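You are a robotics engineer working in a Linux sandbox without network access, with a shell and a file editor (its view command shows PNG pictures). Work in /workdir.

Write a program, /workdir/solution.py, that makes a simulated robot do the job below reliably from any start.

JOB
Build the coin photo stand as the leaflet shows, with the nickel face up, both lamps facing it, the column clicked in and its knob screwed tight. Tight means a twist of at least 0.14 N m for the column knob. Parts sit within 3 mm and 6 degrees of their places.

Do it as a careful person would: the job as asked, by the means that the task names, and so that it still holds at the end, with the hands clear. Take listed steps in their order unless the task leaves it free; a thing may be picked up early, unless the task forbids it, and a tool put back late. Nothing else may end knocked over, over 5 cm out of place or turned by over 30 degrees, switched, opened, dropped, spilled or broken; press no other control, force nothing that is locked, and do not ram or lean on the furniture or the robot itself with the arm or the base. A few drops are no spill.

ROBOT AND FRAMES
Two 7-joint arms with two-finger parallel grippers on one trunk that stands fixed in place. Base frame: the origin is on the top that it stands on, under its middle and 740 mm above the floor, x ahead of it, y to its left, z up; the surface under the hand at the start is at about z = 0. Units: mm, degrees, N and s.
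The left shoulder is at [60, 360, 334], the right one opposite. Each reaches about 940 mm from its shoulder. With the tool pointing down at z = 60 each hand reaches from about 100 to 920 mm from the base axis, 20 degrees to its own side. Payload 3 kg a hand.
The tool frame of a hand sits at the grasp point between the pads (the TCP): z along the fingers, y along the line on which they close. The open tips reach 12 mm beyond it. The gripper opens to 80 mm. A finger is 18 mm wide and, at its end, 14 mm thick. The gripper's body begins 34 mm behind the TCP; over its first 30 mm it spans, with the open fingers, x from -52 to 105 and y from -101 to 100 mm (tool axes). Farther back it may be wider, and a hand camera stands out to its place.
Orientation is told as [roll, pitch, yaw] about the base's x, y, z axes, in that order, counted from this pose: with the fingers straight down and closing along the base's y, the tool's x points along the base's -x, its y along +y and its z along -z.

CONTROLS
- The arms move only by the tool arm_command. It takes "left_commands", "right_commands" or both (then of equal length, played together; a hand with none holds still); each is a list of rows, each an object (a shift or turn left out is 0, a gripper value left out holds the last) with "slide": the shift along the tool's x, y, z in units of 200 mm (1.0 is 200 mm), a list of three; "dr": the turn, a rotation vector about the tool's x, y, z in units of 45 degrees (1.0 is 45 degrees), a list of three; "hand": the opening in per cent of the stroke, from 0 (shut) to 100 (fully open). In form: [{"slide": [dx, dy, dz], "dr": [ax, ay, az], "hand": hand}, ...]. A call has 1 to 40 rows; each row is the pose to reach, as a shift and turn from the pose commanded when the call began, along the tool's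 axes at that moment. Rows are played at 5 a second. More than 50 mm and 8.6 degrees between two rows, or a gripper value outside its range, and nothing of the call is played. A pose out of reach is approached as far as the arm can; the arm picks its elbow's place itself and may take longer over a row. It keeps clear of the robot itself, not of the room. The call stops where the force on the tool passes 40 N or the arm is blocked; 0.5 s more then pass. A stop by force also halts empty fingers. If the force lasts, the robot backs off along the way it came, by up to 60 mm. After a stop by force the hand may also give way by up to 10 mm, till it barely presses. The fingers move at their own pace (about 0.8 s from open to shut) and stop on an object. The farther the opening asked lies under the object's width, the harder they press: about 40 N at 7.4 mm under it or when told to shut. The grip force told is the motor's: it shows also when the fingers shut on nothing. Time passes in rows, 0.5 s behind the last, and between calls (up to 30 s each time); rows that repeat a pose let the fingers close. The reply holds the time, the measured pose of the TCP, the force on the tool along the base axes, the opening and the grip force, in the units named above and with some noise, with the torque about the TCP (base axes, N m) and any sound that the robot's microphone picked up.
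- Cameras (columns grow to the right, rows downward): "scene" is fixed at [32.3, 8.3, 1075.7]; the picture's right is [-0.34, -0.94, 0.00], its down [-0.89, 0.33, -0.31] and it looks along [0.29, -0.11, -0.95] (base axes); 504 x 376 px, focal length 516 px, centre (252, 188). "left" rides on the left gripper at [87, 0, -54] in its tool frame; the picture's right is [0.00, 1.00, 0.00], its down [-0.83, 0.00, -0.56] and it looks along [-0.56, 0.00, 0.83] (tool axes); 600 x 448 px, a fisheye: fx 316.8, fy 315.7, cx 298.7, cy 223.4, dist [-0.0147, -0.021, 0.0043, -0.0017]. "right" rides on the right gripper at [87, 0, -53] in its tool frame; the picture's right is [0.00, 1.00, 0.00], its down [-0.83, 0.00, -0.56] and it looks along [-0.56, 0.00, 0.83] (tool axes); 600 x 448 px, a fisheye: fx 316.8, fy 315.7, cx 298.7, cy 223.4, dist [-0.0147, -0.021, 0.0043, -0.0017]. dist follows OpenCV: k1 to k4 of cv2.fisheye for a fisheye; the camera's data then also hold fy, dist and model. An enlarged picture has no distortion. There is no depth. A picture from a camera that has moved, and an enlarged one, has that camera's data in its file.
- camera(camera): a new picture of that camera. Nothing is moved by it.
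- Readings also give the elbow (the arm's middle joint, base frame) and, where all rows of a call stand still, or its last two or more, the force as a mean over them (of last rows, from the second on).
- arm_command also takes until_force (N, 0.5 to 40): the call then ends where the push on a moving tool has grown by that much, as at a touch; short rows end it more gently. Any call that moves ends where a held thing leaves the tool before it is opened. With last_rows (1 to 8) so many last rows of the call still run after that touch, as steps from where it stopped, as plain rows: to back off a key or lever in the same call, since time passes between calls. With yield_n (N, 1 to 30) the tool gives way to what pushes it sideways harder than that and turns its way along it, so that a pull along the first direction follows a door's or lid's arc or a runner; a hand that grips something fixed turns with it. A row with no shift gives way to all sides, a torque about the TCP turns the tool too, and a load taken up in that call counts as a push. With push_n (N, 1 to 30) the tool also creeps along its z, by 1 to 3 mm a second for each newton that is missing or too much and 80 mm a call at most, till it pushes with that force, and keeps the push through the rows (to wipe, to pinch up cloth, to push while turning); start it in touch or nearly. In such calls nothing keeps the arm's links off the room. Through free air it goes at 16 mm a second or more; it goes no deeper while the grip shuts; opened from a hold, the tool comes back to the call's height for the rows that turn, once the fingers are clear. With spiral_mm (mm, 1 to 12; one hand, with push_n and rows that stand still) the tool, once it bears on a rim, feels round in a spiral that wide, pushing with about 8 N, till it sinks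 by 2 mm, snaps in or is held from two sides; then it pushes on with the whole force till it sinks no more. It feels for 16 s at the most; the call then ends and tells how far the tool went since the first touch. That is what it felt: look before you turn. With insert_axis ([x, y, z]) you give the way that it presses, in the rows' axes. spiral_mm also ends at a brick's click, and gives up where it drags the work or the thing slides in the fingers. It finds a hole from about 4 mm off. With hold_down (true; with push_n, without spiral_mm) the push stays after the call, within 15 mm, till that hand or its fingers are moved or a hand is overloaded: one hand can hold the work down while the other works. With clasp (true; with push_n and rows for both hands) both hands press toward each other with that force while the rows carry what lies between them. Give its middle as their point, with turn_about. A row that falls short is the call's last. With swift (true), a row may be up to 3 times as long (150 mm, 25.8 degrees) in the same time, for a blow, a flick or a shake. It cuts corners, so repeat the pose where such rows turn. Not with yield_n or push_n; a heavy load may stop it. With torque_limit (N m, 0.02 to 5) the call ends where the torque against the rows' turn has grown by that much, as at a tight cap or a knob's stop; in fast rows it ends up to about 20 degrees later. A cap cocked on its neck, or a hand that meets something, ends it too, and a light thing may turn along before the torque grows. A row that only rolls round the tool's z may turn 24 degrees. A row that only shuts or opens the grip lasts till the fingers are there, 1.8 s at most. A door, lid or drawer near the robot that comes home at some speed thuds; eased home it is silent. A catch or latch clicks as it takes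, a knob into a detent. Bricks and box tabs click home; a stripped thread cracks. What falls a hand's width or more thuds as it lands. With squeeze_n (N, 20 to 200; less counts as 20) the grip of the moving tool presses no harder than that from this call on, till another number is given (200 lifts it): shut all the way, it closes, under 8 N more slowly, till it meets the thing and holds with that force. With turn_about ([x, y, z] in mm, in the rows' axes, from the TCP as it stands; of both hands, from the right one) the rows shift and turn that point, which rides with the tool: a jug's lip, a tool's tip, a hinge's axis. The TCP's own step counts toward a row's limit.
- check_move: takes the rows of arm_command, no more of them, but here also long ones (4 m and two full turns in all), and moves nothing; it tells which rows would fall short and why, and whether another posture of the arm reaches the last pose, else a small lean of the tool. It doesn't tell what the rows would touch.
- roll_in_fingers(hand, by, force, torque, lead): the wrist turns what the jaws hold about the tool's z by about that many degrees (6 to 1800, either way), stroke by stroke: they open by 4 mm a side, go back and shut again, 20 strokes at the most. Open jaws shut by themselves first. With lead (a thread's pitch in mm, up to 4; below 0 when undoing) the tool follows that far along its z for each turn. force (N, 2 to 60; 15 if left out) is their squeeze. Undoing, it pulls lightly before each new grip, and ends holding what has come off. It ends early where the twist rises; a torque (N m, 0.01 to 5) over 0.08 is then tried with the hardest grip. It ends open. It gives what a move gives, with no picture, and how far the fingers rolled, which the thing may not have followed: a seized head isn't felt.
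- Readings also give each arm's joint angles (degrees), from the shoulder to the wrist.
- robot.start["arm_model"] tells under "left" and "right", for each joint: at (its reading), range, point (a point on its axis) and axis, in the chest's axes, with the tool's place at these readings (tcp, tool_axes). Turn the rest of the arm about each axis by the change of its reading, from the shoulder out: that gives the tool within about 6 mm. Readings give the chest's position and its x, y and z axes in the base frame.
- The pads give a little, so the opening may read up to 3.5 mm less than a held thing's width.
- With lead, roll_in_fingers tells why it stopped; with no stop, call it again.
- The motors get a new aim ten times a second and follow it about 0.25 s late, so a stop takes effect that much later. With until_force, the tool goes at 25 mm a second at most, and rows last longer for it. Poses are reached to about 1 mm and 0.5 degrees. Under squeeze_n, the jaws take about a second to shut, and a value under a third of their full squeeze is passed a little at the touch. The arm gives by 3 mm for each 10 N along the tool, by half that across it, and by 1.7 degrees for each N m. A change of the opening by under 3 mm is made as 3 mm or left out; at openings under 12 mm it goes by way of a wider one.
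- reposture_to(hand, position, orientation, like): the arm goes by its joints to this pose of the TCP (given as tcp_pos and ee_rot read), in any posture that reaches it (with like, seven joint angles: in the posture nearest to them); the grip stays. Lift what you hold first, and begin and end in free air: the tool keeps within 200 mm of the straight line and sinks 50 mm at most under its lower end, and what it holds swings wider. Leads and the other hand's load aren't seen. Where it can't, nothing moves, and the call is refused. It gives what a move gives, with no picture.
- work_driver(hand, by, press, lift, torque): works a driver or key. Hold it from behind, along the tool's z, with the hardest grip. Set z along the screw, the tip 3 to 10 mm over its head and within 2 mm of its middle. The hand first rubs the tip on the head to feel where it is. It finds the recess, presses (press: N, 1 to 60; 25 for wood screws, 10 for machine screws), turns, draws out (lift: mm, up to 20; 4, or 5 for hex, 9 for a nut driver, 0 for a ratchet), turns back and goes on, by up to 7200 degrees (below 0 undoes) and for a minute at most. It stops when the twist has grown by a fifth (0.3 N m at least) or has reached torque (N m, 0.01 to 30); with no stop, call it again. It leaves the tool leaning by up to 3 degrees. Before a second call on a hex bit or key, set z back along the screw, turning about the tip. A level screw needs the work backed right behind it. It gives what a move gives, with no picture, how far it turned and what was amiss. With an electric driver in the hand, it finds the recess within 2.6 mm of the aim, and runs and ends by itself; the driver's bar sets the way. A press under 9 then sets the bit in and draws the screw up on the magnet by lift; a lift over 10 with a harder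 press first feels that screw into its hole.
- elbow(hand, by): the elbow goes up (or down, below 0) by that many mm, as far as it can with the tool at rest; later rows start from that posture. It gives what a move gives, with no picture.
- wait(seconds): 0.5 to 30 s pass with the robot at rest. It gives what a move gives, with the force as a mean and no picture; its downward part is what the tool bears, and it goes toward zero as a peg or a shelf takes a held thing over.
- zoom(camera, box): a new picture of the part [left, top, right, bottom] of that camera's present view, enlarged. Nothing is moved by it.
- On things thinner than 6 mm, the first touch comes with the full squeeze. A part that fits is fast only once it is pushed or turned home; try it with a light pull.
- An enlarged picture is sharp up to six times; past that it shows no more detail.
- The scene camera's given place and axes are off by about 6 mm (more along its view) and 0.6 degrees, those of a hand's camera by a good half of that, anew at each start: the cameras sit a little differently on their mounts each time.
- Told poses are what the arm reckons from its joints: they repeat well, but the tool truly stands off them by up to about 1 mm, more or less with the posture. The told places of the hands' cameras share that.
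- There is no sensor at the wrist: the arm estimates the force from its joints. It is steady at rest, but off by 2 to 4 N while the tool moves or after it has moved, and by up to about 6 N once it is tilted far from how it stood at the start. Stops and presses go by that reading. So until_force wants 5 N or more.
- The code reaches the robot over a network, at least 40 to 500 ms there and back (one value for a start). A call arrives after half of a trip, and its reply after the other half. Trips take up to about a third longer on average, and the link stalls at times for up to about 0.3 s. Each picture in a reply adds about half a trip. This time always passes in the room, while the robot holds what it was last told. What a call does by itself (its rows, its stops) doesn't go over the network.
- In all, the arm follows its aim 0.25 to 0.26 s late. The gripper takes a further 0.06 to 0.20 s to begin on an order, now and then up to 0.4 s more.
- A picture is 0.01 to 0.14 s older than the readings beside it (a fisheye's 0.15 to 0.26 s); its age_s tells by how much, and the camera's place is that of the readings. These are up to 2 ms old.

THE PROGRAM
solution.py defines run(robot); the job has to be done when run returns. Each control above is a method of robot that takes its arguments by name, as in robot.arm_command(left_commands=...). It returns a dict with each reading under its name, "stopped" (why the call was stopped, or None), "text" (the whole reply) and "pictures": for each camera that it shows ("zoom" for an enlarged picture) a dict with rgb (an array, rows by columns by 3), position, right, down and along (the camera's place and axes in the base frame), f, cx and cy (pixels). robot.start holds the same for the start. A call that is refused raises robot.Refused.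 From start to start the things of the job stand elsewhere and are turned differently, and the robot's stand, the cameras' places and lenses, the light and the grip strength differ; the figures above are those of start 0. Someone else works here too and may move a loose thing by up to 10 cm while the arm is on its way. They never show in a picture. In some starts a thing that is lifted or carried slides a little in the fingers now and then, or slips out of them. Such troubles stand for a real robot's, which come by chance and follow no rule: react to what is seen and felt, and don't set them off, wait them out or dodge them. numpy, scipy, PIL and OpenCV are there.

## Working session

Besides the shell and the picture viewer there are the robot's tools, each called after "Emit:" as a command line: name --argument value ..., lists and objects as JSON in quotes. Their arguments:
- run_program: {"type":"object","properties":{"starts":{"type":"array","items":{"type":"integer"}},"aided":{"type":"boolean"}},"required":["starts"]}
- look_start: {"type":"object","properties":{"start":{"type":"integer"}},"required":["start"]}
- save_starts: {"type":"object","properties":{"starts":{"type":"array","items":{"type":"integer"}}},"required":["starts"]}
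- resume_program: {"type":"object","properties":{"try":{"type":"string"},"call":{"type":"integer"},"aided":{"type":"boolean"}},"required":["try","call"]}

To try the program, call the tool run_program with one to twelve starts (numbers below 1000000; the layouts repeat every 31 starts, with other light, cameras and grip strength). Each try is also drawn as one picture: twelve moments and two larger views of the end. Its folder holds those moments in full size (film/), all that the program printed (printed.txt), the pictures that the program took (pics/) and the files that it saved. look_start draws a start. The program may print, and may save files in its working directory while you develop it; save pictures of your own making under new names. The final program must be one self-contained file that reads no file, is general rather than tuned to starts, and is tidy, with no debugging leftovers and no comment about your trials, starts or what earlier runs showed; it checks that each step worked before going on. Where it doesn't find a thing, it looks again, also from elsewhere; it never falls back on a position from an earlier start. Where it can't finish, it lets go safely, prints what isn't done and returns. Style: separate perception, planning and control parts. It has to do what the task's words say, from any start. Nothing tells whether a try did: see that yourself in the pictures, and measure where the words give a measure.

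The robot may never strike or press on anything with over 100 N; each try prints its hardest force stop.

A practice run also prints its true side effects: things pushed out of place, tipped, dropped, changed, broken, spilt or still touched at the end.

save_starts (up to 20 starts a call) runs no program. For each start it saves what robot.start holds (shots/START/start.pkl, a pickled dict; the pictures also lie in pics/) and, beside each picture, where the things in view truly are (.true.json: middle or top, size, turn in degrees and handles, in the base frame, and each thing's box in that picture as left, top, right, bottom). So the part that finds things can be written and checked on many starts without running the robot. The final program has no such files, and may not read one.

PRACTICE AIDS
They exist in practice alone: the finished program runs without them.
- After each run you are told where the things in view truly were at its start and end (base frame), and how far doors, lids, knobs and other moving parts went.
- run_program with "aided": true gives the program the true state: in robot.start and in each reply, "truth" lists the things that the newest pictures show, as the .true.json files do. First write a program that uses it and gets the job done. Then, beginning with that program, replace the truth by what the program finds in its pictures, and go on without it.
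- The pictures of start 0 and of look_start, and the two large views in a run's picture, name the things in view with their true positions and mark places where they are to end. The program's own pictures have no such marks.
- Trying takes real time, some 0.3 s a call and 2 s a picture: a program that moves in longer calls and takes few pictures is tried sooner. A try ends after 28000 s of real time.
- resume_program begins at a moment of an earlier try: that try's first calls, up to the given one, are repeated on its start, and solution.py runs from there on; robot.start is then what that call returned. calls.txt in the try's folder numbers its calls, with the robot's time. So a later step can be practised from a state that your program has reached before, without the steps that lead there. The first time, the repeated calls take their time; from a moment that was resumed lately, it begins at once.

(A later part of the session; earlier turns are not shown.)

```bash
cd /workdir && ls && ls src dev && cat build.sh && cat src/a_geometry.py src/b_shapes.py
```

```text
build.sh
dev
pics
runs
shots
solution.py
src
start0
dev:
cache.py
cal.pkl
cam0.py
common.py
cs.pkl
cs.py
det.py
fd2.py
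fd3.py
fd4.py
fd5.py
fitdims.py
grid.py
kin.py
l.py
lib0.py
m.png
m1.py
m2.png
mont.py
ov.py
ov0.png
ov1.png
pl.py
show.py
sol.py
world0.pkl
world1.pkl
world10.pkl
world12.pkl
world13.pkl
world2.pkl
world3.pkl
world4.pkl
world5.pkl
world6.pkl
world8.pkl
world9.pkl

src:
a_geometry.py
b_shapes.py
c_view.py
d_detect.py
e_track.py
f_kin.py
g_plan.py
#!/bin/sh
cd /workdir; cat src/*.py > dev/sol.py
"""Builds the coin photo stand from its leaflet with two arms and their hand cameras.

The file has five parts: geometry, the shapes of the things, perception, planning and control.
Lengths are in mm, angles in degrees, poses are 4 x 4 matrices in the robot's base frame.
"""
import itertools
from dataclasses import dataclass, field
from functools import cached_property, lru_cache
from typing import NamedTuple

import cv2
import numpy as np
from scipy import ndimage
from scipy.spatial.transform import Rotation

# ======================================================================================
# Geometry
# ======================================================================================

X, Y, Z = np.eye(3)


def pose(position=(0, 0, 0), rotation=np.eye(3)):
    matrix = np.eye(4)
    matrix[:3, :3], matrix[:3, 3] = rotation, position
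    return matrix


def shift(x=0.0, y=0.0, z=0.0):
    return pose((x, y, z))


def turn(axis, degrees=1.0):
    return pose(rotation=cv2.Rodrigues(np.radians(degrees) * np.asarray(axis, float))[0])


def inverse(matrix):
    back = matrix[:3, :3].T
    return pose(-back @ matrix[:3, 3], back)


def transform(matrix, points):
    return points @ matrix[:3, :3].T + matrix[:3, 3]


def length(vectors):
    return np.sqrt(np.einsum("...i,...i", vectors, vectors))


def unit(vectors):
    return vectors / (length(vectors)[..., None] + 1e-12)


def cross(a, b):
    return a[..., [1, 2, 0]] * b[..., [2, 0, 1]] - a[..., [2, 0, 1]] * b[..., [1, 2, 0]]


def rotation_vector(matrix):
    return Rotation.from_matrix(matrix[:3, :3]).as_rotvec(degrees=True)


def angle_between(a, b):
    return np.degrees(np.arccos(np.clip(np.sum(unit(a) * unit(b), axis=-1), -1, 1)))


def twist_to_pose(twist):
    """The motion given by a shift and a rotation vector."""
    return shift(*twist[:3]) @ turn(twist[3:])


def pose_to_twist(matrix):
    return np.concatenate([matrix[:3, 3], rotation_vector(matrix)])


def align(start, goal):
    """The smallest rotation that takes one direction into another."""
    return turn(unit(cross(start, goal)), angle_between(start, goal))


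def about(point, motion):
    """A motion that is carried out round a point instead of round the origin."""
    return pose(point) @ motion @ pose(-np.asarray(point))


class Prism(NamedTuple):
    """An upright box with half sizes a and b or, without b, a cylinder of radius a."""
    a: float
    b: float | None
    z0: float
    z1: float
    x: float = 0.0
    y: float = 0.0
    bevel: float = 0.0
    colours: tuple = ()

    def outline(self, step, inset=0.0):
        """Points round the cross-section and the tangents there."""
        if self.b is None:
            count = max(12, int(2 * np.pi * self.a / step))
            angles = np.linspace(0, 2 * np.pi, count, endpoint=False)
            radial = np.stack([np.cos(angles), np.sin(angles), 0 * angles], 1)
            return (self.a - inset) * radial + (self.x, self.y, 0), cross(Z, radial)
        points, tangents = [], []
        for out, reach, along, half in ((X, self.a, Y, self.b), (Y, self.b, X, self.a)):
            steps = spread(-half + 1, half - 1, step)[:, None] * along + (self.x, self.y, 0)
            points += [steps + side * (reach - inset) * out for side in (1, -1)]
            tangents += [np.broadcast_to(along, steps.shape)] * 2
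        return np.concatenate(points), np.concatenate(tangents)

    def corners(self, inset=0.0):
        """The corners of the cross-section; for a cylinder, points round it."""
        if self.b is None:
            return self.outline(self.a / 3, inset)[0]
        signs = np.array([(1, 1, 0), (-1, 1, 0), (-1, -1, 0), (1, -1, 0)])
        return signs * (self.a - inset, self.b - inset, 0) + (self.x, self.y, 0)

    def vertices(self):
        return np.concatenate([self.corners() + z * Z for z in (self.z0, self.z1)])

    def rims(self):
        """Points along the borders of both ends."""
        ring = np.concatenate([self.corners(), self.outline(15)[0]])
        return np.concatenate([ring + z * Z for z in (self.z0, self.z1)])

    def surface(self, step):
        """Points on the faces, about a step apart and clear of the edges."""
        ring = self.outline(step)[0]
        sides = [ring + z * Z for z in spread(self.z0, self.z1, step)]
        ends = np.array([(self.x + x, self.y + y, z) for z in (self.z0, self.z1)
                         for x in spread(-self.a, self.a, step)
                         for y in spread(-(self.b or self.a), self.b or self.a, step)])
        return np.concatenate([*sides, ends[self.distance(ends) < 0.01]])

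    def distance(self, points):
        """The signed distance of points from the prism."""
        x, y = np.abs(points[..., 0] - self.x), np.abs(points[..., 1] - self.y)
        dz = np.maximum(self.z0 - points[..., 2], points[..., 2] - self.z1)
        gaps = (np.hypot(x, y) - self.a, dz) if self.b is None else (x - self.a, y - self.b, dz)
        outside = np.sqrt(sum(np.maximum(gap, 0) ** 2 for gap in gaps))
        return outside + np.minimum(np.maximum.reduce(gaps), 0)

    def chord(self, points, eye):
        """How much of the line from each point to an eye lies inside, as a fraction."""
        x, y, z = (points - (self.x, self.y, (self.z0 + self.z1) / 2)).T
        dx, dy, dz = (eye - points + 1e-7).T
        spans = [(-z / dz, (self.z1 - self.z0) / 2 / abs(dz))]
        if self.b is None:
            square = dx * dx + dy * dy
            middle = -(x * dx + y * dy) / square
            rest = middle * middle - (x * x + y * y - self.a ** 2) / square
            spans.append((middle, np.sqrt(np.maximum(rest, 0))))
        else:
            spans += [(-x / dx, self.a / abs(dx)), (-y / dy, self.b / abs(dy))]
        enter, leave = 0, 1
        for middle, half in spans:
            enter, leave = np.maximum(enter, middle - half), np.minimum(leave, middle + half)
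        return np.maximum(leave - enter, 0)


def spread(low, high, step):
    """Evenly spaced values between two limits, about a step apart."""
    count = max(2, round((high - low) / step))
    return low + (np.arange(count) + 0.5) * (high - low) / count


class Shape:
    """A rigid shape: solid prisms less holes."""

    def __init__(self, solids, holes=(), step=2.5):
        self.solids, self.holes, self.step = solids, holes, step
        self.vertices = np.concatenate([solid.vertices() for solid in solids])
        self.low, self.high = self.vertices.min(0), self.vertices.max(0)
        self.centre = (self.low + self.high) / 2
        self.radius = length(self.vertices - self.centre).max()

    @cached_property
    def lines(self):
        lines = [line for solid in self.solids for line in self._outer_edges(solid)]
        lines += [line for hole in self.holes for line in self._inner_edges(hole)]
        return [np.concatenate(column) for column in zip(*lines)]

    @cached_property
    def skin(self):
        """Points on the faces and, for each, the index of its solid."""
        points = [solid.surface(2 * self.step) for solid in self.solids]
        owners = np.concatenate([np.full(len(some), index) for index, some in enumerate(points)])
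        points = np.concatenate(points)
        keep = np.ones(len(points), bool)
        for hole in self.holes:
            keep &= (hole.distance(points) > 0.5) | (owners > 0) & (points[:, 2] < hole.z1 - 1)
        return points[keep], owners[keep]

    def _outer_edges(self, solid):
        """For each edge of a solid: its sharp corner, the middle of its bevel, its direction."""
        inset = solid.bevel / 2
        sharp, tangents = solid.outline(self.step)
        blunt = solid.outline(self.step, inset)[0]
        lines = [(sharp + z * Z, blunt + (z + way * inset) * Z, tangents)
                 for z, way in ((solid.z0, 1), (solid.z1, -1))]
        if solid.b is not None:
            heights = spread(solid.z0 + 1, solid.z1 - 1, self.step)[:, None] * Z
            lines += [(corner + heights, inner + heights, np.broadcast_to(Z, heights.shape))
                      for corner, inner in zip(solid.corners(), solid.corners(inset))]
        return lines

    def _inner_edges(self, hole):
        """The edges of a hole: its floor and the foot of the bevel round its mouth."""
        wall, tangents = hole.outline(self.step)
        return [(wall + hole.z0 * Z, wall + hole.z0 * Z, tangents),
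                (wall + hole.z1 * Z, wall + (hole.z1 - hole.bevel) * Z, tangents)]

    def edges(self, eye):
        """The edge points that can be seen from an eye, and the edges' directions there."""
        lines = [self.lines]
        for solid in self.solids:
            to_eye = eye[:2] - (solid.x, solid.y)
            if solid.b is None and np.hypot(*to_eye) > solid.a:
                heights = spread(solid.z0 + 1, solid.z1 - 1, self.step)[:, None] * Z
                swing = np.arccos(solid.a / np.hypot(*to_eye))
                for angle in np.arctan2(to_eye[1], to_eye[0]) + (swing * np.array([1, -1])):
                    side = heights + (solid.x + solid.a * np.cos(angle),
                                      solid.y + solid.a * np.sin(angle), 0)
                    lines.append((side, side, np.broadcast_to(Z, side.shape)))
        sharp, blunt, tangents = (np.concatenate(column) for column in zip(*lines))
        seen = ~self.hides(sharp, eye)
        return blunt[seen], tangents[seen]

    def hides(self, points, eye, thickness=0.5):
        inside = sum(solid.chord(points, eye) for solid in self.solids)
        inside = inside - sum(hole.chord(points, eye) for hole in self.holes)
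        return inside * length(eye - points) > thickness

    def distance(self, points):
        """The signed distance from the shape with its holes filled."""
        return np.minimum.reduce([solid.distance(points) for solid in self.solids])


@dataclass(eq=False)
class Body:
    """A shape at a place."""
    shape: Shape
    pose: np.ndarray

    @property
    def centre(self):
        return transform(self.pose, self.shape.centre)

    def distance(self, points):
        return self.shape.distance(transform(inverse(self.pose), points))

    def hides(self, points, eye, thickness=0.5):
        back = inverse(self.pose)
        return self.shape.hides(transform(back, points), transform(back, eye), thickness)


# ======================================================================================
# The things of the job
# ======================================================================================

WOOD, FELT, BLACK, GREY, WHITE, RED, PLUM, BLUE = range(8)
DOWN = turn(Y, 180)


class Grip(NamedTuple):
    """A way to hold a part: from above, at a point of it, closing across a width."""
    point: tuple
    width: float
    heading: float = 0.0
    tilts: tuple = (0, 15, -15, 30, -30)
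    cost: float = 0.0


@dataclass(eq=False)
class Kind:
    """A kind of thing: its shape, how it can rest and, for a part, how it is fitted."""
    name: str
    shape: Shape
    symmetry: int = 1           # in how many headings it is the same
    rests: tuple = (np.eye(4),)
    rare_rests: tuple = ()      # those that it takes only after a fall
    reversible: bool = False    # whether it is the same upside down
    grips: tuple = ()
    seats: tuple = ()           # its places in the frame of the stand's base
    entry: float = 0.0          # the way from the first touch down to the seat
    push: float = 8.0           # the force that brings it home
    squeeze: float = 40.0
    bulk: Shape | None = None   # what to keep clear of, where that is more than the shape

    @property
    def round(self):
        return self.symmetry > 4

    @cached_property
    def paint(self):
        """Points on the faces that don't mirror, with how well each colour suits them."""
        suits = np.zeros((len(self.shape.solids), BLUE + 1))
        for row, solid in zip(suits, self.shape.solids):
            row[list(solid.colours)] = 0.6
            row[list(solid.colours[:1])] = 1
        points, owners = self.shape.skin
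        painted = suits[owners].any(1)
        for index, solid in enumerate(self.shape.solids):
            painted &= (owners >= index) | (solid.distance(points) > 0.5)
        return (points[painted], suits[owners[painted]]) if painted.any() else None

    @cached_property
    def twins(self):
        """The turns about its axis after which it is the same."""
        return [turn(Z, 360 * step / self.symmetry) for step in range(self.symmetry)]


class Thing(Body):
    """A thing of the job at its place."""

    def __init__(self, kind, place):
        super().__init__(kind.shape, place)
        self.kind, self.seat = kind, None

    @property
    def bulk(self):
        return Body(self.kind.bulk or self.shape, self.pose)

    def at(self, place):
        return Thing(self.kind, place)


ROUND = 24
UPRIGHT, ON_SIDE, ON_HEAD = np.eye(4), turn(X, 90), turn(X, 180)
STEEP = (0, *(side * tilt for tilt in (15, 30, 45, 60, 75, 90) for side in (1, -1)))

BASE = Kind("base", Shape(
    [Prism(100, 85, 0, 24, bevel=0.8, colours=(GREY, BLACK)),
     Prism(22, 22, 24, 40, 0, 55, 0.8, (GREY, BLACK))],
    [Prism(10.3, 10.3, 6, 40, 0, 55, 1.2), Prism(24.5, None, 18, 24, 0, -22, 1.0),
     Prism(4.3, 10.3, 10, 24, 66, -22, 1.0), Prism(4.3, 10.3, 10, 24, -66, -22, 1.0)], step=4))

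STAGE = Kind(
    "coin stage",
    Shape([Prism(24, None, 0, 20, bevel=1.0, colours=(BLACK, GREY)),
           Prism(15.4, None, 16, 16.1, colours=(PLUM,))],
          [Prism(15.5, None, 16, 20, bevel=1.2)]),
    ROUND, (UPRIGHT,), (ON_SIDE, ON_HEAD), grips=(Grip((0, 0, 20), 48, tilts=STEEP),),
    seats=(shift(0, -22, 18),), entry=6)

CAPSULE = Kind(
    "nickel capsule",
    Shape([Prism(15, None, 0, 10, bevel=0.3, colours=(WHITE, WOOD))],
          [Prism(10.5, None, 9.6, 10)], step=2),
    ROUND, (UPRIGHT,), (ON_SIDE,), grips=(Grip((0, 0, 16.6), 30, tilts=STEEP),),
    seats=(shift(0, -22, 34),), entry=4, squeeze=25)

TUBE = Kind(
    "diffuser tube",
    Shape([Prism(28, None, 0, 40, colours=(WHITE, WOOD, GREY))], [Prism(24.8, None, 0, 40, bevel=1)]),
    ROUND, (UPRIGHT,), (ON_SIDE,), True, (Grip((0, 0, 30), 56, tilts=STEEP),),
    seats=(shift(0, -22, 24),), entry=14, squeeze=20)

LAMP = Kind(
    "lamp",
    Shape([Prism(18, 8, 14, 72, bevel=1.0, colours=(BLACK,)), Prism(10, 4, 0, 14),
           Prism(15.5, 0.2, 26, 68, 0, 8.2, colours=(WHITE, WOOD))]),
    1, (UPRIGHT, ON_SIDE, turn(X, -90), turn(Y, 90), turn(Y, -90)), (ON_HEAD,),
    grips=tuple(Grip((0, 0, 57), width, heading, STEEP)
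                for width, heading in ((16, 0), (16, 180), (36, 90), (36, 270))),
    seats=(shift(66, -22, 10) @ turn(Z, 90), shift(-66, -22, 10) @ turn(Z, -90)), entry=14, push=30,
    squeeze=60)

COLUMN = Kind(
    "column", Shape([Prism(10, 10, 0, 130, bevel=0.6), Prism(2.9, None, 130, 143)]),
    4, (UPRIGHT,), (ON_SIDE,), grips=(Grip((0, 0, 116), 20, tilts=STEEP),),
    seats=(shift(0, 55, 6),), entry=34, push=30, squeeze=70)

SPACER = Kind(
    "spacer",
    Shape([Prism(16, 16, 0, 75, colours=(BLUE, BLACK))], [Prism(10.5, 10.5, 0, 75, bevel=1.2)]),
    4, (UPRIGHT, ON_SIDE), (), True, (Grip((0, 0, 77), 32), Grip((0, 0, 61), 32, tilts=STEEP)),
    seats=(shift(0, 55, 40),), entry=96)

ARM = Kind(
    "camera arm",
    Shape([Prism(22, 60, 0, 20, colours=(RED, PLUM))],
          [Prism(10.5, 10.5, 0, 20, 0, 40, 1.0), Prism(16.8, None, 0, 20, 0, -37, 1.0)]),
    1, (UPRIGHT,), (turn(Y, 90),), True,
    tuple(Grip((0, y, 15), 44, heading, cost=cost)
          for y, cost in ((22, 0), (38, 1), (4, 1)) for heading in (90, 270)),
    seats=(shift(0, 15, 115),), entry=21)

KNOB = Kind(
    "knob",
    Shape([Prism(16.9, None, 0, 15.5, colours=(BLACK,)), Prism(16, None, 15.5, 18, colours=(BLACK,))],
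          step=2),
    ROUND, (UPRIGHT,), (ON_SIDE,), grips=(Grip((0, 0, 15), 34, tilts=STEEP),),
    seats=(shift(0, 55, 135),), entry=14)

CAMERA = Kind(
    "macro camera",
    Shape([Prism(16, None, 0, 45, bevel=0.6, colours=(BLACK,)),
           Prism(20, None, 45, 53, colours=(BLACK,)), Prism(20.1, None, 53, 67),
           Prism(20, None, 67, 78, colours=(BLACK,)), Prism(17, None, 78, 81, colours=(BLACK, GREY))]),
    ROUND, (UPRIGHT, turn(X, 85)), (ON_HEAD,), grips=(Grip((0, 0, 64), 40, tilts=STEEP),),
    seats=(shift(0, -22, 90),), entry=45)

STEPS = (STAGE, CAPSULE, TUBE, LAMP, LAMP, COLUMN, SPACER, ARM, KNOB, CAMERA)

BOARD_TOP = 8.0
COLUMN_HOLDER = shift(-65, 70, BOARD_TOP)


def board(name, a, b, holders, holes=()):
    """A parts board: felt with a wooden rim, and holders on it."""
    return Kind(name, Shape([Prism(a - 4, b - 4, 0, BOARD_TOP, colours=(FELT,)), *holders], holes, 5),
                bulk=Shape([Prism(a, b, 0, BOARD_TOP), *holders]))


STAGE_BOARD = board("stage parts board", 105, 110,
                    [Prism(16.5, 10.5, BOARD_TOP, 22.5, -50, y, colours=(WOOD,)) for y in (5, 70)])
CAMERA_BOARD = board("camera parts board", 110, 120, [Prism(17, 17, BOARD_TOP, 28, -65, 70, colours=(WOOD,))],
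                     [Prism(10.8, 10.8, BOARD_TOP, 28, -65, 70)])
LEAFLET = Kind("leaflet", Shape([Prism(210, 0.5, 0, 297, colours=(WHITE, GREY))], step=8),
               rests=(turn(X, -27),), bulk=Shape([Prism(214, 88, 0, 301, 0, 84)]))
NEAREST_WALL = -585.0

ROBOT_FEET = Body(Shape([Prism(125, 105, 0, 140, 25, side * 360) for side in (1, -1)]
                        + [Prism(50, 45, 0, 1100)]), np.eye(4))
PALM = Shape([Prism(20, 12.6, -60, -34, 0, y) for y in spread(-101, 101, 25)])
WRIST = Shape([Prism(30, 101, -100, -60), Prism(18, 18, -84, -43, 94), Prism(30, 18, -100, -64, 56),
               Prism(46, None, -160, -100), Prism(30, 92, -145, -100)])


def fingers(opening):
    return Shape([prism for side in (1, -1) for prism in (
        Prism(9, 7, -8, 12, 0, side * (opening / 2 + 7)),
        Prism(11, 14.5, -34, -8, 0, side * (opening / 2 + 14.5)))])
```

```bash
cd /workdir && cat src/c_view.py src/d_detect.py
```

```text
# ======================================================================================
# Perception: pictures and edges
# ======================================================================================

# For each colour, against the table's wood: mean and spread of log(R/G), log(B/G), log brightness.
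PALETTE = np.array([
    [(0.00, 0.01, -0.10), (0.06, 0.09, 0.40)], [(-0.42, 0.20, -0.70), (0.06, 0.06, 0.35)],
    [(-0.14, 0.20, -1.10), (0.09, 0.13, 0.38)], [(-0.20, 0.36, -0.05), (0.04, 0.05, 0.22)],
    [(-0.17, 0.25, 0.35), (0.06, 0.07, 0.25)], [(0.58, 0.18, -0.35), (0.20, 0.12, 0.45)],
    [(0.24, 0.35, -0.80), (0.12, 0.07, 0.30)], [(-0.45, 0.62, -0.50), (0.16, 0.15, 0.45)]], np.float32)
HEADINGS = 8


class View:
    """A picture from a hand camera, with the means to project into it and measure its edges."""

    def __init__(self, picture, mount_error, hand_bodies=()):
        self.rgb, self.mount_error = picture["rgb"], mount_error
        axes = np.array([picture["right"], picture["down"], picture["along"]]).T
        self.told = pose(picture["position"], Rotation.from_matrix(axes).as_matrix())
        self.focal = np.array([picture["f"], picture.get("fy", picture["f"])])
        self.middle = np.array([picture["cx"], picture["cy"]]) - 0.5
        self.distortion = picture.get("dist")
        self.size = np.array(self.rgb.shape[1::-1])
        self.pyramid = [cv2.GaussianBlur(np.log(self.rgb.astype(np.float32) + 14), (0, 0), 0.6)]
        for _ in range(4):
            self.pyramid.append(cv2.pyrDown(self.pyramid[-1]))
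        self.edge_maps = {}
        rows, columns = np.indices(self.rgb.shape[:2])
        self.clear = ~self.covered(hand_bodies)
        self.clear[:3] = self.clear[-3:] = self.clear[:, :3] = self.clear[:, -3:] = False
        if self.distortion is not None:
            self.clear[np.hypot(columns - self.middle[0], rows - self.middle[1]) > 0.97 * self.focal[0]] = False

    @property
    def pose(self):
        return self.told @ self.mount_error

    def covered(self, bodies):
        """The pixels that show any of these bodies."""
        mask = np.zeros((*self.rgb.shape[:2], 1), np.uint8)
        for body in bodies:
            for solid in body.shape.solids:
                pixels = self.project(transform(body.pose, solid.rims()))
                cv2.fillConvexPoly(mask, cv2.convexHull(np.clip(pixels, -9e3, 9e3).astype(np.int32)), 1)
        return mask > 0

    @cached_property
    def colours(self):
        """For each pixel, how likely each colour is."""
        logs = np.log(cv2.GaussianBlur(self.rgb.astype(np.float32), (0, 0), 0.7) + 8)
        red, green, blue = np.moveaxis(logs, 2, 0)
        features = np.stack([red - green, blue - green, logs.mean(2)], 2)
        wooden = (abs(red - green - 0.3) < 0.19) & (abs(green - blue - 0.55) < 0.25) & (green > 4)
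        features -= np.median(features[wooden], 0) if wooden.any() else 0
        misses = (((features[:, :, None] - PALETTE[:, 0]) / PALETTE[:, 1]) ** 2).sum(3)
        odds = (1 + misses / 8) ** -6 / np.sqrt(PALETTE[:, 1].prod(1))
        return odds / odds.sum(2, keepdims=True)

    def edge_map(self, reach):
        """For each pixel and heading, how well an edge shows within `reach` pixels."""
        if reach not in self.edge_maps:
            image = cv2.GaussianBlur(self.pyramid[0], (0, 0), 0.3 + reach / 5)
            dx, dy = (cv2.Sobel(image, -1, *order, scale=(1 + reach / 4) / 8) for order in ((1, 0), (0, 1)))
            angles = np.arange(HEADINGS, dtype=np.float32) * np.pi / HEADINGS
            slopes = np.stack([((np.cos(a) * dy - np.sin(a) * dx) ** 2).sum(2) for a in angles], 2)
            strongest = slopes.max(2, keepdims=True)
            shown = (slopes / (strongest + 1e-9)) ** 3 * strongest / (strongest + 0.07 ** 2)
            shown = cv2.dilate(shown, cv2.getStructuringElement(cv2.MORPH_ELLIPSE, (reach | 1,) * 2))
            self.edge_maps[reach] = cv2.GaussianBlur(shown, (0, 0), reach / 3)
        return self.edge_maps[reach]

    def sample(self, layers, pixels, layer):
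        columns, rows = (np.minimum(np.maximum(pixels[..., axis] + 0.5, 0), self.size[axis] - 1).astype(int)
                         for axis in (0, 1))
        return layers[rows, columns, layer]

    def project(self, points):
        camera = self.pose
        local = (points - camera[:3, 3]) @ camera[:3, :3]
        radius = np.hypot(local[..., 0], local[..., 1]) + 1e-9
        angle = np.arctan2(radius, local[..., 2])
        if self.distortion is None:
            stretch = np.tan(np.minimum(angle, 1.5))
        else:
            square, (k1, k2, k3, k4) = np.minimum(angle, 1.2) ** 2, self.distortion
            stretch = angle * (1 + square * (k1 + square * (k2 + square * (k3 + square * k4))))
        return self.middle + self.focal * local[..., :2] * (stretch / radius)[..., None]

    def visible(self, points, blockers=()):
        """Which points are in the picture and hidden neither by the hand nor by the blockers."""
        seen, eye = self.sample(self.clear, self.project(points), 0), self.pose[:3, 3]
        ways = unit(points - eye)
        for body in blockers:
            to_body = body.centre - eye
            near = seen & ((ways @ to_body) ** 2 > to_body @ to_body - body.shape.radius ** 2)
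            if near.any():
                seen[near] = ~body.hides(points[near], eye)
        return seen

    def edge_points(self, body, blockers=()):
        """A body's visible edge points and their directions, in the body's own frame."""
        points, tangents = body.shape.edges(transform(inverse(body.pose), self.pose[:3, 3]))
        seen = self.visible(transform(body.pose, points), blockers)
        return points[seen], tangents[seen]

    def find_edges(self, points, tangents, width):
        """Looks across each expected edge for a real one within about `width` mm.

        Returns the direction of the search, the distance found along it, how well an edge
        shows there (0 to 1) and the size of a pixel in mm.
        """
        across = unit(cross(points - self.pose[:3, 3], tangents))
        pixels = self.project(points)
        along = unit(self.project(points + 0.1 * tangents) - pixels)
        normal = along[:, ::-1] * (1, -1)
        scale = np.sum((self.project(points + 0.1 * across) - pixels) * normal, axis=1) / 0.1
        normal, scale = normal * np.sign(scale)[:, None], np.abs(scale) + 1e-6
        width_px = max(width * np.median(scale), 0.8)
        step = max(0.8, width_px / 4)
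        level = min(int(np.log2(step / 0.8)), len(self.pyramid) - 1)
        steps = np.arange(-int(2.5 * width_px / step) - 2, int(2.5 * width_px / step) + 3) * step
        profile = 0
        for slide in np.arange(-2, 3) * 1.3 * step:
            grid = (pixels + slide * along)[:, None] + steps[:, None] * normal[:, None]
            profile = profile + cv2.remap(self.pyramid[level], (grid / 2 ** level).astype(np.float32),
                                          None, cv2.INTER_LINEAR, borderMode=cv2.BORDER_REPLICATE)
        slope = length(profile[:, 2:] - profile[:, :-2]) / 5
        before, peak, after = slope[:, :-2], slope[:, 1:-1], slope[:, 2:]
        is_peak = (peak > before) & (peak >= after)
        bend = np.where(is_peak, before - 2 * peak + after, -1)
        where = steps[2:-2] + is_peak * step * (before - after) / (2 * bend)
        weights = is_peak * peak ** 2 / (peak ** 2 + 0.12 ** 2) * np.exp(-(where / width_px) ** 2 / 2)
        offsets = (weights ** 2 * where).sum(1) / ((weights ** 2).sum(1) + 1e-9) / scale
        return across, offsets, weights.max(1), 1 / scale


def edge_equations(view, body, edges, width, frame):
    """The normal equations for the twist, in `frame`, that brings a body onto a view's edges."""
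    points, tangents = transform(body.pose, edges[0]), edges[1] @ body.pose[:3, :3].T
    if len(points) == 0:
        return np.zeros((0, 6)), np.zeros(0), np.zeros(0), np.zeros(0)
    across, offsets, strength, pixel = view.find_edges(points, tangents, width)
    across = across @ frame[:3, :3]
    lever = np.radians(cross(transform(inverse(frame), points), across))
    weights = strength / (0.3 ** 2 + (0.6 * pixel) ** 2 + (0.5 * width) ** 2) / 4
    return np.hstack([across, lever]), offsets, weights, strength


def fit_pose(body, views, widths, prior, spreads, blockers=(), axes=np.eye(3)):
    """Moves a body till its edges meet those in the views; returns the share that they support.

    `prior` is the expected pose and `spreads` how far it may be off, along and about `axes`.
    """
    stiffness = np.diag(1 / np.square(spreads))
    strengths = [np.zeros(0)]
    for width in widths:
        edges = [view.edge_points(body, blockers) for view in views]
        for _ in range(3):
            frame = pose(body.centre, axes)
            back = pose_to_twist(inverse(frame) @ prior @ inverse(body.pose) @ frame)
            matrix, vector, strengths = stiffness.copy(), stiffness @ back, [np.zeros(0)]
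            for view, seen in zip(views, edges):
                rows, offsets, weights, strength = edge_equations(view, body, seen, width, frame)
                matrix += rows.T @ (rows * weights[:, None])
                vector += rows.T @ (offsets * weights)
                strengths.append(strength)
            twist = np.linalg.solve(matrix, vector)
            body.pose = frame @ twist_to_pose(twist) @ inverse(frame) @ body.pose
            if np.abs(twist).max() < 0.04 * width:
                break
    strengths = np.concatenate(strengths)
    return strengths.sum() / (len(strengths) + 10)


def calibrate(base, views, widths, blockers=()):
    """Finds how the cameras sit on their mounts, and the base's pose, from views of the base."""
    errors = list({id(view.mount_error): view.mount_error for view in views}.values())
    spreads = np.concatenate([(50, 50, 0.3, 0.05, 0.05, 20), *[(3, 3, 6, 0.4, 0.4, 0.4)] * len(errors)])
    stiffness = 1 / np.square(spreads)
    for width in np.repeat(widths, 2):
        frame = pose(base.centre)
        level = pose(base.pose[:3, 3] * (1, 1, 0), (align(base.pose[:3, 2], Z) @ base.pose)[:3, :3])
        back = [pose_to_twist(inverse(frame) @ level @ inverse(base.pose) @ frame)]
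        back += [-pose_to_twist(error) for error in errors]
        matrix, vector = np.diag(stiffness), stiffness * np.concatenate(back)
        for view in views:
            edges = view.edge_points(base, blockers)
            rows, offsets, weights, _ = edge_equations(view, base, edges, width, frame)
            own = -edge_equations(view, base, edges, width, view.pose)[0]
            rows = np.hstack([rows, *(own * (error is view.mount_error) for error in errors)])
            matrix += rows.T @ (rows * weights[:, None])
            vector += rows.T @ (offsets * weights)
        first, *others = np.linalg.solve(matrix, vector).reshape(-1, 6)
        base.pose = frame @ twist_to_pose(first) @ inverse(frame) @ base.pose
        for error, twist in zip(errors, others):
            error[:] = error @ twist_to_pose(twist)


# ======================================================================================
# Perception: finding things
# ======================================================================================

FOUND = 0.42
WORK_AREA = (np.arange(100.0, 700.0, 4), np.arange(-680.0, 640.0, 4))


def resting(kind, rotation, place, floor):
    """The pose of a thing that rests on a floor, with its centre over a place."""
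    centre = transform(rotation, kind.shape.centre)
    lowest = transform(rotation, kind.shape.vertices)[:, 2].min()
    return shift(place[0] - centre[0], place[1] - centre[1], floor - lowest) @ rotation


def thin_out(count, limit):
    return np.linspace(0, count - 1, min(count, limit)).astype(int)


def colour_seeds(kind, views, known, limit):
    """Places where the views agree on a patch of a thing's colours that no known thing explains."""
    colours = list({solid.colours[0] for solid in kind.shape.solids if solid.colours} - {WOOD})
    heights = ([z for z in (8.0, 20, 34, 48, 72) if z < 2 * kind.shape.radius] if kind.seats
               else [transform(kind.rests[0], kind.shape.centre)[2]])
    grid = np.stack(np.meshgrid(*WORK_AREA, heights, indexing="ij"), -1)
    explained = [ROBOT_FEET, *(thing for thing in known if thing.kind.seats or thing.kind is LEAFLET)]
    total = 0
    for view in views:
        clear = view.clear[..., 0] & ~ndimage.binary_dilation(view.covered(explained)[..., 0], iterations=3)
        patches = np.sqrt(view.colours[..., colours].sum(2))
        edges = view.edge_map(4).max(2) if kind.seats else clear
        layers = np.dstack([patches * clear, edges * clear, clear])
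        total = total + view.sample(layers, view.project(grid), slice(None))
    patches, edges = (total[..., layer] / (total[..., 2] + 0.5) for layer in (0, 1))
    patches = patches ** 3 * edges
    for thing in known:
        near = patches > 0.02
        patches[near] *= thing.distance(grid[near]) > (5 if thing.kind is BASE else -1)
    blur = np.sort(kind.shape.high - kind.shape.low)[1] / 9
    best = ndimage.gaussian_filter(patches, (blur, blur, 0)).max(2)
    peaks = (best == ndimage.maximum_filter(best, int(2 * blur) + 1)) & (best > 0.05 * best.max())
    return grid[:, :, 0][peaks][np.argsort(-best[peaks])[:limit]]


def match(thing, view, offsets, tolerance, blockers, limit):
    """How well a thing, moved by each offset, meets a view's edges and colours; and its share in view."""
    eye, centre = view.pose[:3, 3], thing.centre
    shifts = (view.project(centre + offsets) - view.project(centre))[:, None]
    points, tangents = thing.shape.edges(transform(inverse(thing.pose), eye))
    some = thin_out(len(points), limit)
    points, tangents = transform(thing.pose, points[some]), tangents[some] @ thing.pose[:3, :3].T
    seen = view.visible(points, blockers)
    if seen.sum() < 8:
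        return np.zeros(len(offsets)), 0.0
    points, tangents = points[seen], tangents[seen]
    pixels = view.project(points)
    along = view.project(points + tangents) - pixels
    headings = np.rint(np.arctan2(along[:, 1], along[:, 0]) * HEADINGS / np.pi).astype(int) % HEADINGS
    reach = 2 ** round(np.log2(max(2, tolerance * view.focal[0] / length(centre - eye))))
    score = view.sample(view.edge_map(reach), pixels + shifts, headings).mean(1)
    if thing.kind.paint is not None:
        skin, paint = thing.kind.paint
        some = thin_out(len(skin), 2 * limit)
        skin, paint = transform(thing.pose, skin[some]), paint[some]
        shown = view.visible(skin, (thing, *blockers))
        inside = view.sample(view.colours, view.project(skin[shown]) + shifts, slice(None))
        inside = (inside * paint[shown]).sum((1, 2)) / (shown.sum() + 1e-6)
        across = 1.6 * tolerance * unit(cross(points - eye, tangents))
        halo = np.concatenate([points + across, points - across])
        halo = halo[~thing.hides(2 * halo - eye, eye, 0)]
        outside = view.sample(view.colours, view.project(halo) + shifts, thing.shape.solids[0].colours[0])
        score = score * (0.15 + inside) * (1 - outside.sum(1) / (len(halo) + 1))
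    return score, seen.mean()


def rate(thing, views, blockers, offsets=np.zeros((1, 3)), tolerance=2.5, limit=200):
    scores, shares = zip(*(match(thing, view, offsets, tolerance, blockers, limit) for view in views))
    return np.square(shares) @ np.array(scores) / (np.square(shares).sum() + 0.1)


def best_views(kind, place, views, count):
    """The wide views that show the most of a thing's surroundings, from nearest."""
    around = place * (1, 1, 0) + 0.6 * kind.shape.radius * np.array([X, -X, Y, -Y, Z, 0 * Z])
    worth = {view: view.visible(around).mean() ** 2 / length(view.pose[:3, 3] - place)
             for view in views if view.distortion is not None}
    return [view for view in sorted(worth, key=worth.get, reverse=True)[:count] if worth[view]]


def slide(things, views, tolerance, steps):
    """Each thing with its score, shifted over the table to where it fits best."""
    offsets = tolerance * np.array([(x, y, 0) for x in range(-steps, steps + 1)
                                    for y in range(-steps, steps + 1)])
    scores = [rate(thing, views, (), offsets, tolerance, 50) for thing in things]
    return [(score.max(), thing.at(pose(offsets[score.argmax()]) @ thing.pose))
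            for score, thing in zip(scores, things)]


def trials(kind, rest, seed, tolerance):
    """A thing at a seed in all the headings that can be told apart."""
    upright = abs(rest[2, 2]) > 0.999
    reach = length(((kind.shape.vertices - kind.shape.centre) @ rest[:3, :3].T)[:, :2]).max()
    span = 360 / kind.symmetry if upright else 180 if kind.reversible and kind.symmetry > 1 else 360
    headings = [0] if upright and kind.round else spread(0, span, 150 * tolerance / reach)
    floor = BOARD_TOP / 2 if kind.seats else 0
    return [Thing(kind, resting(kind, turn(Z, heading) @ rest, seed, floor)) for heading in headings]


def ranked(scored):
    return sorted(scored, key=lambda entry: -entry[0])


def search(kind, views, known, seeds, rests, count=1):
    """The things of a kind near these seeds that fit the views best, each with its score."""
    tolerance = max(3.0, kind.shape.radius / 14)
    blockers = [other for other in known if other.shape.high[2] > 30]
    guesses, fitted, chosen = [], [], []
    for seed in seeds:
        near = best_views(kind, seed, views, 3)
        for rest in rests if near else ():
            guesses += ranked(slide(trials(kind, rest, seed, tolerance), near, tolerance, 8))[:3]
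    for _, thing in ranked(guesses)[:8 * count]:
        near = best_views(kind, thing.centre, views, 5)
        if not near:
            continue
        if tolerance > 5:
            turned = [thing.at(about(thing.centre, turn(Z, by)) @ thing.pose) for by in range(-8, 9, 2)]
            thing = ranked(slide(turned, near, 4, round(tolerance / 2)))[0][1]
        lean, rise = (8, 4) if kind.seats else (0.1, 0.3)
        fit_pose(thing, near, (3, 1.8, 1), thing.pose, (20, 20, rise, lean, lean, 20), blockers)
        if not overlaps(thing, known):
            fitted.append((rate(thing, near, blockers)[0], thing))
    for score, thing in ranked(fitted):
        if len(chosen) < count and not overlaps(thing, [other for _, other in chosen]):
            chosen.append((score, thing))
    return chosen


def find(kind, views, known, count=1):
    """The things of a kind that the views show, each with its score; fewer if some don't show."""
    if kind is COLUMN:
        seeds = [(thing.pose @ COLUMN_HOLDER)[:3, 3] for thing in known if thing.kind is CAMERA_BOARD]
    else:
        seeds = colour_seeds(kind, views, known, 14)
    usual = 8 if kind.round else 2 + count
    found = []
    for some, rests in ((seeds[:usual], kind.rests), (seeds[usual:], kind.rests), (seeds, kind.rare_rests)):
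        if len(found) < count:
            others = [*known, *(thing for _, thing in found)]
            found += [(score, thing) for score, thing in search(kind, views, others, some, rests, count)
                      if score > FOUND]
    return ranked(found)[:count]


def overlaps(thing, others):
    """Whether a good part of a thing lies inside others, or the other way round."""
    def buried(one, other):
        return np.mean(other.distance(transform(one.pose, one.shape.skin[0])) < 0) > 0.25
    return any(buried(thing, other) and other.kind.seats or other.distance(thing.centre) < -1.5
               or other.kind.seats and buried(other, thing) for other in others)
```

```bash
cd /workdir && cat src/e_track.py src/f_kin.py
```

```text
# ======================================================================================
# Perception: measuring things from near
# ======================================================================================

SUPPORTED = 0.3


def same_poses(thing):
    """The poses that all describe a thing as it lies."""
    ends = [thing.pose]
    if thing.kind.reversible:
        ends.append(thing.pose @ about(thing.shape.centre, turn(Y, 180)))
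    return [end @ twin for end in ends for twin in thing.kind.twins]


def laid_flat(thing):
    """The pose in which a thing would rest flat on the table or on a board, if it is near one."""
    kind = thing.kind
    lean, place, rest = min(((angle_between(place[2, :3], rest[2, :3]), place, rest)
                             for place in same_poses(thing) for rest in kind.rests + kind.rare_rests),
                            key=lambda option: option[0])
    rotation = align(place[:3, :3] @ rest[2, :3], Z) @ pose(rotation=place[:3, :3])
    flat = min((resting(kind, rotation, thing.centre, floor) for floor in (0, BOARD_TOP)),
               key=lambda flat: abs(transform(flat, kind.shape.centre)[2] - thing.centre[2]))
    return flat if lean < 9 and abs(transform(flat, kind.shape.centre)[2] - thing.centre[2]) < 5 else None


def unroll(thing):
    """Turns a round thing about its axis till its x lies level."""
    if thing.kind.round:
        thing.pose = thing.pose @ turn(Z, np.degrees(np.arctan2(-thing.pose[2, 0], thing.pose[2, 1] + 1e-9)))


def measure(thing, views, blockers, slack=0.03):
    """Refines a loose thing's pose; returns the share of its edges that the views support."""
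    support = fit_pose(thing, views, (3, 1.8, 1, 0.6), thing.pose, (20, 20, 4, 10, 10, 20), blockers)
    unroll(thing)
    flat = laid_flat(thing)
    if flat is not None:
        level = thing.at(flat)
        level_support = fit_pose(level, views, (1.8, 1, 0.6), flat, (20, 20, 0.2, 0.05, 0.05, 20), blockers)
        if level_support > support * (1 - slack) - slack:
            thing.pose, support = level.pose, level_support
    return support


def turn_lamp_right(lamp, views, blockers):
    """Turns a lamp's model so that its bright panel is where the views show it."""
    face = np.array([(x, 8.6, z) for x in spread(-12, 12, 6) for z in spread(30, 64, 6)])
    evidence = 0.0
    for side, place in ((1, lamp.pose), (-1, lamp.pose @ turn(Z, 180))):
        points = transform(place, face)
        for view in views:
            seen = view.visible(points, blockers)
            facing = unit(view.pose[:3, 3] - points.mean(0)) @ place[:3, 1]
            if view.distortion is not None and facing > 0.15 and seen.any():
                colours = view.sample(view.colours, view.project(points[seen]), slice(None)).mean(0)
                evidence += side * facing * seen.mean() * (1 - 2 * colours[[BLACK, FELT, PLUM]].sum())
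    if evidence < 0:
        lamp.pose = lamp.pose @ turn(Z, 180)


def measure_held(part, tool, views, blockers):
    """Refines the pose of a part in the fingers, where it may have slid; returns its support."""
    axes, expected, tried = tool[:3, :3], part.pose, []
    for slid, tipped in ((0, 0), (4, 0), (9, 0), (15, 0), (2, 8), (2, -8), (3, 18), (3, -18)):
        trial = part.at(pose(-slid * way_out(tool)) @ about(tool[:3, 3], turn(axes[:, 1], tipped)) @ expected)
        support = fit_pose(trial, views, (2, 1.2, 0.7, 0.45), trial.pose, (2, 1, 2, 0.7, 3, 0.7), blockers, axes)
        tried.append((support - 0.04 * bool(tried), trial.pose))
    support, part.pose = ranked(tried)[0]
    return support


# ======================================================================================
# Planning: the arms' kinematics
# ======================================================================================

SIDES = {"left": 1, "right": -1}
JOINT_AXES = (2, 1, 2, 1, 2, 1, 2)
LINKS = np.array([(0, 0, 0), (0, 0, 0), (0, 0, 316), (82.5, 0, 0), (-82.5, 0, 384), (0, 0, 0), (-88, 0, 0)])
TOOL_LENGTH = 207.0
JOINT_LOW = np.array([-164, -99, -164, 6, -164, -33, -209.0])
JOINT_HIGH = np.array([164, 99, 164, 174, 164, 179, 119.0])
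PARKED = np.array([0, -35, 0, 105, 0, 110, -45.0])
CAMERA_MOUNT = shift(87, 0, -54) @ turn(Y, -34.2) @ turn(Z, 90)
# Balls that cover an arm: the joint that carries each, its centre there and its radius.
ARM_BALLS = ((2, (0, 0, -70), 62), (2, (0, 0, 0), 62), (3, (0, 55, 0), 68), (3, (0, -55, 0), 68),
             (3, (-82, 0, 70), 62), (3, (-82, 0, 160), 62), (3, (-82, 0, 240), 75),
             (4, (0, 50, -80), 58), (4, (0, -50, -80), 58), (4, (0, 65, 0), 64), (4, (0, -65, 0), 64),
             (5, (-45, 0, 0), 70), (6, (0, 0, -5), 62))
BALL_RADII = np.array([radius for _, _, radius in ARM_BALLS], float)


def shoulder(side):
    return np.array([60, 360 * SIDES[side], 334.0])


def spins(axis, angles):
    """Rotations about a coordinate axis by angles in radians."""
    first, second = (axis + 1) % 3, (axis + 2) % 3
    matrices = np.zeros((len(angles), 3, 3))
    matrices[:, axis, axis] = 1
    matrices[:, first, first] = matrices[:, second, second] = np.cos(angles)
    matrices[:, second, first], matrices[:, first, second] = np.sin(angles), -np.sin(angles)
    return matrices


def forward(side, postures):
    """For each posture, the tool's pose and the centres of the balls that cover the arm."""
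    angles = np.radians(np.atleast_2d(postures))
    angles[:, ::2] *= -SIDES[side]
    place, axes, frames = shoulder(side), np.eye(3), []
    for axis, link, angle in zip(JOINT_AXES, LINKS, angles.T):
        place, axes = place + axes @ link, axes @ spins(axis, angle)
        frames.append((place, axes))
    tools = np.tile(np.eye(4), (len(angles), 1, 1))
    tools[:, :3, :3], tools[:, :3, 3] = axes, place + TOOL_LENGTH * axes[:, :, 2]
    return tools, np.stack([frames[joint][0] + frames[joint][1] @ centre for joint, centre, _ in ARM_BALLS], 1)


def postures_for(side, tool, last_joint=np.arange(-204, 116, 4.0)):
    """The postures that reach a tool pose, solved in closed form for each angle of the last joint."""
    mirror = np.array([1, -SIDES[side], 1])
    axes, place = tool[:3, :3] * mirror * mirror[:, None], (tool[:3, 3] - shoulder(side)) * mirror
    q7 = np.radians(last_joint)
    hand = axes @ spins(2, -q7)
    wrist = place - TOOL_LENGTH * axes[:, 2] - hand @ LINKS[6]
    upper, lower = LINKS[2] + LINKS[3], LINKS[4]
    found = []
    with np.errstate(invalid="ignore"):
        bend = (length(wrist) ** 2 - upper @ upper - lower @ lower) / (2 * length(upper) * length(lower))
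        q4 = np.arccos(bend) + np.radians(angle_between(upper, lower))
        in_forearm, in_hand = upper @ spins(1, q4) + lower, np.einsum("nji,nj->ni", hand, wrist)
        swing = np.arccos(in_forearm[:, 2] / np.hypot(in_hand[:, 0], in_hand[:, 2]))
        for q6 in np.array([swing, -swing]) - np.arctan2(in_hand[:, 0], in_hand[:, 2]):
            in_wrist = np.einsum("nij,nj->ni", spins(1, q6), in_hand)
            q5 = np.arctan2(in_forearm[:, 1], in_forearm[:, 0]) - np.arctan2(in_wrist[:, 1], in_wrist[:, 0])
            arm = hand @ spins(1, -q6) @ spins(2, -q5) @ spins(1, -q4)
            for sign in (1, -1):
                q1 = np.arctan2(sign * arm[:, 1, 2], sign * arm[:, 0, 2])
                q3 = np.arctan2(sign * arm[:, 2, 1], -sign * arm[:, 2, 0])
                angles = np.degrees([q1, sign * np.arccos(arm[:, 2, 2]), q3, q4, q5, q6])
                found.append(np.vstack([(angles + 180) % 360 - 180, last_joint]).T)
    found = np.concatenate(found)
    return found[np.all((found > JOINT_LOW + 4) & (found < JOINT_HIGH - 4), axis=1)]


def posture_near(side, tool, posture):
    """The posture for a tool pose that is nearest to a given one, or None."""
    found = postures_for(side, tool, posture[6] + np.arange(-40, 40.1, 1))
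    return found[length(found - posture).argmin()] if len(found) else None


def strain(postures):
    """How unwelcome postures are: twisted, near the joints' stops or nearly stretched."""
    room = np.minimum(postures - JOINT_LOW, JOINT_HIGH - postures)
    return ((postures[:, 2] / 70) ** 2 + (postures[:, 4] / 120) ** 2 + (postures[:, 0] / 120) ** 2
            + (np.maximum(0, 22 - room) ** 2).sum(1) / 120 + np.maximum(0, 55 - postures[:, 3]) / 10)
```

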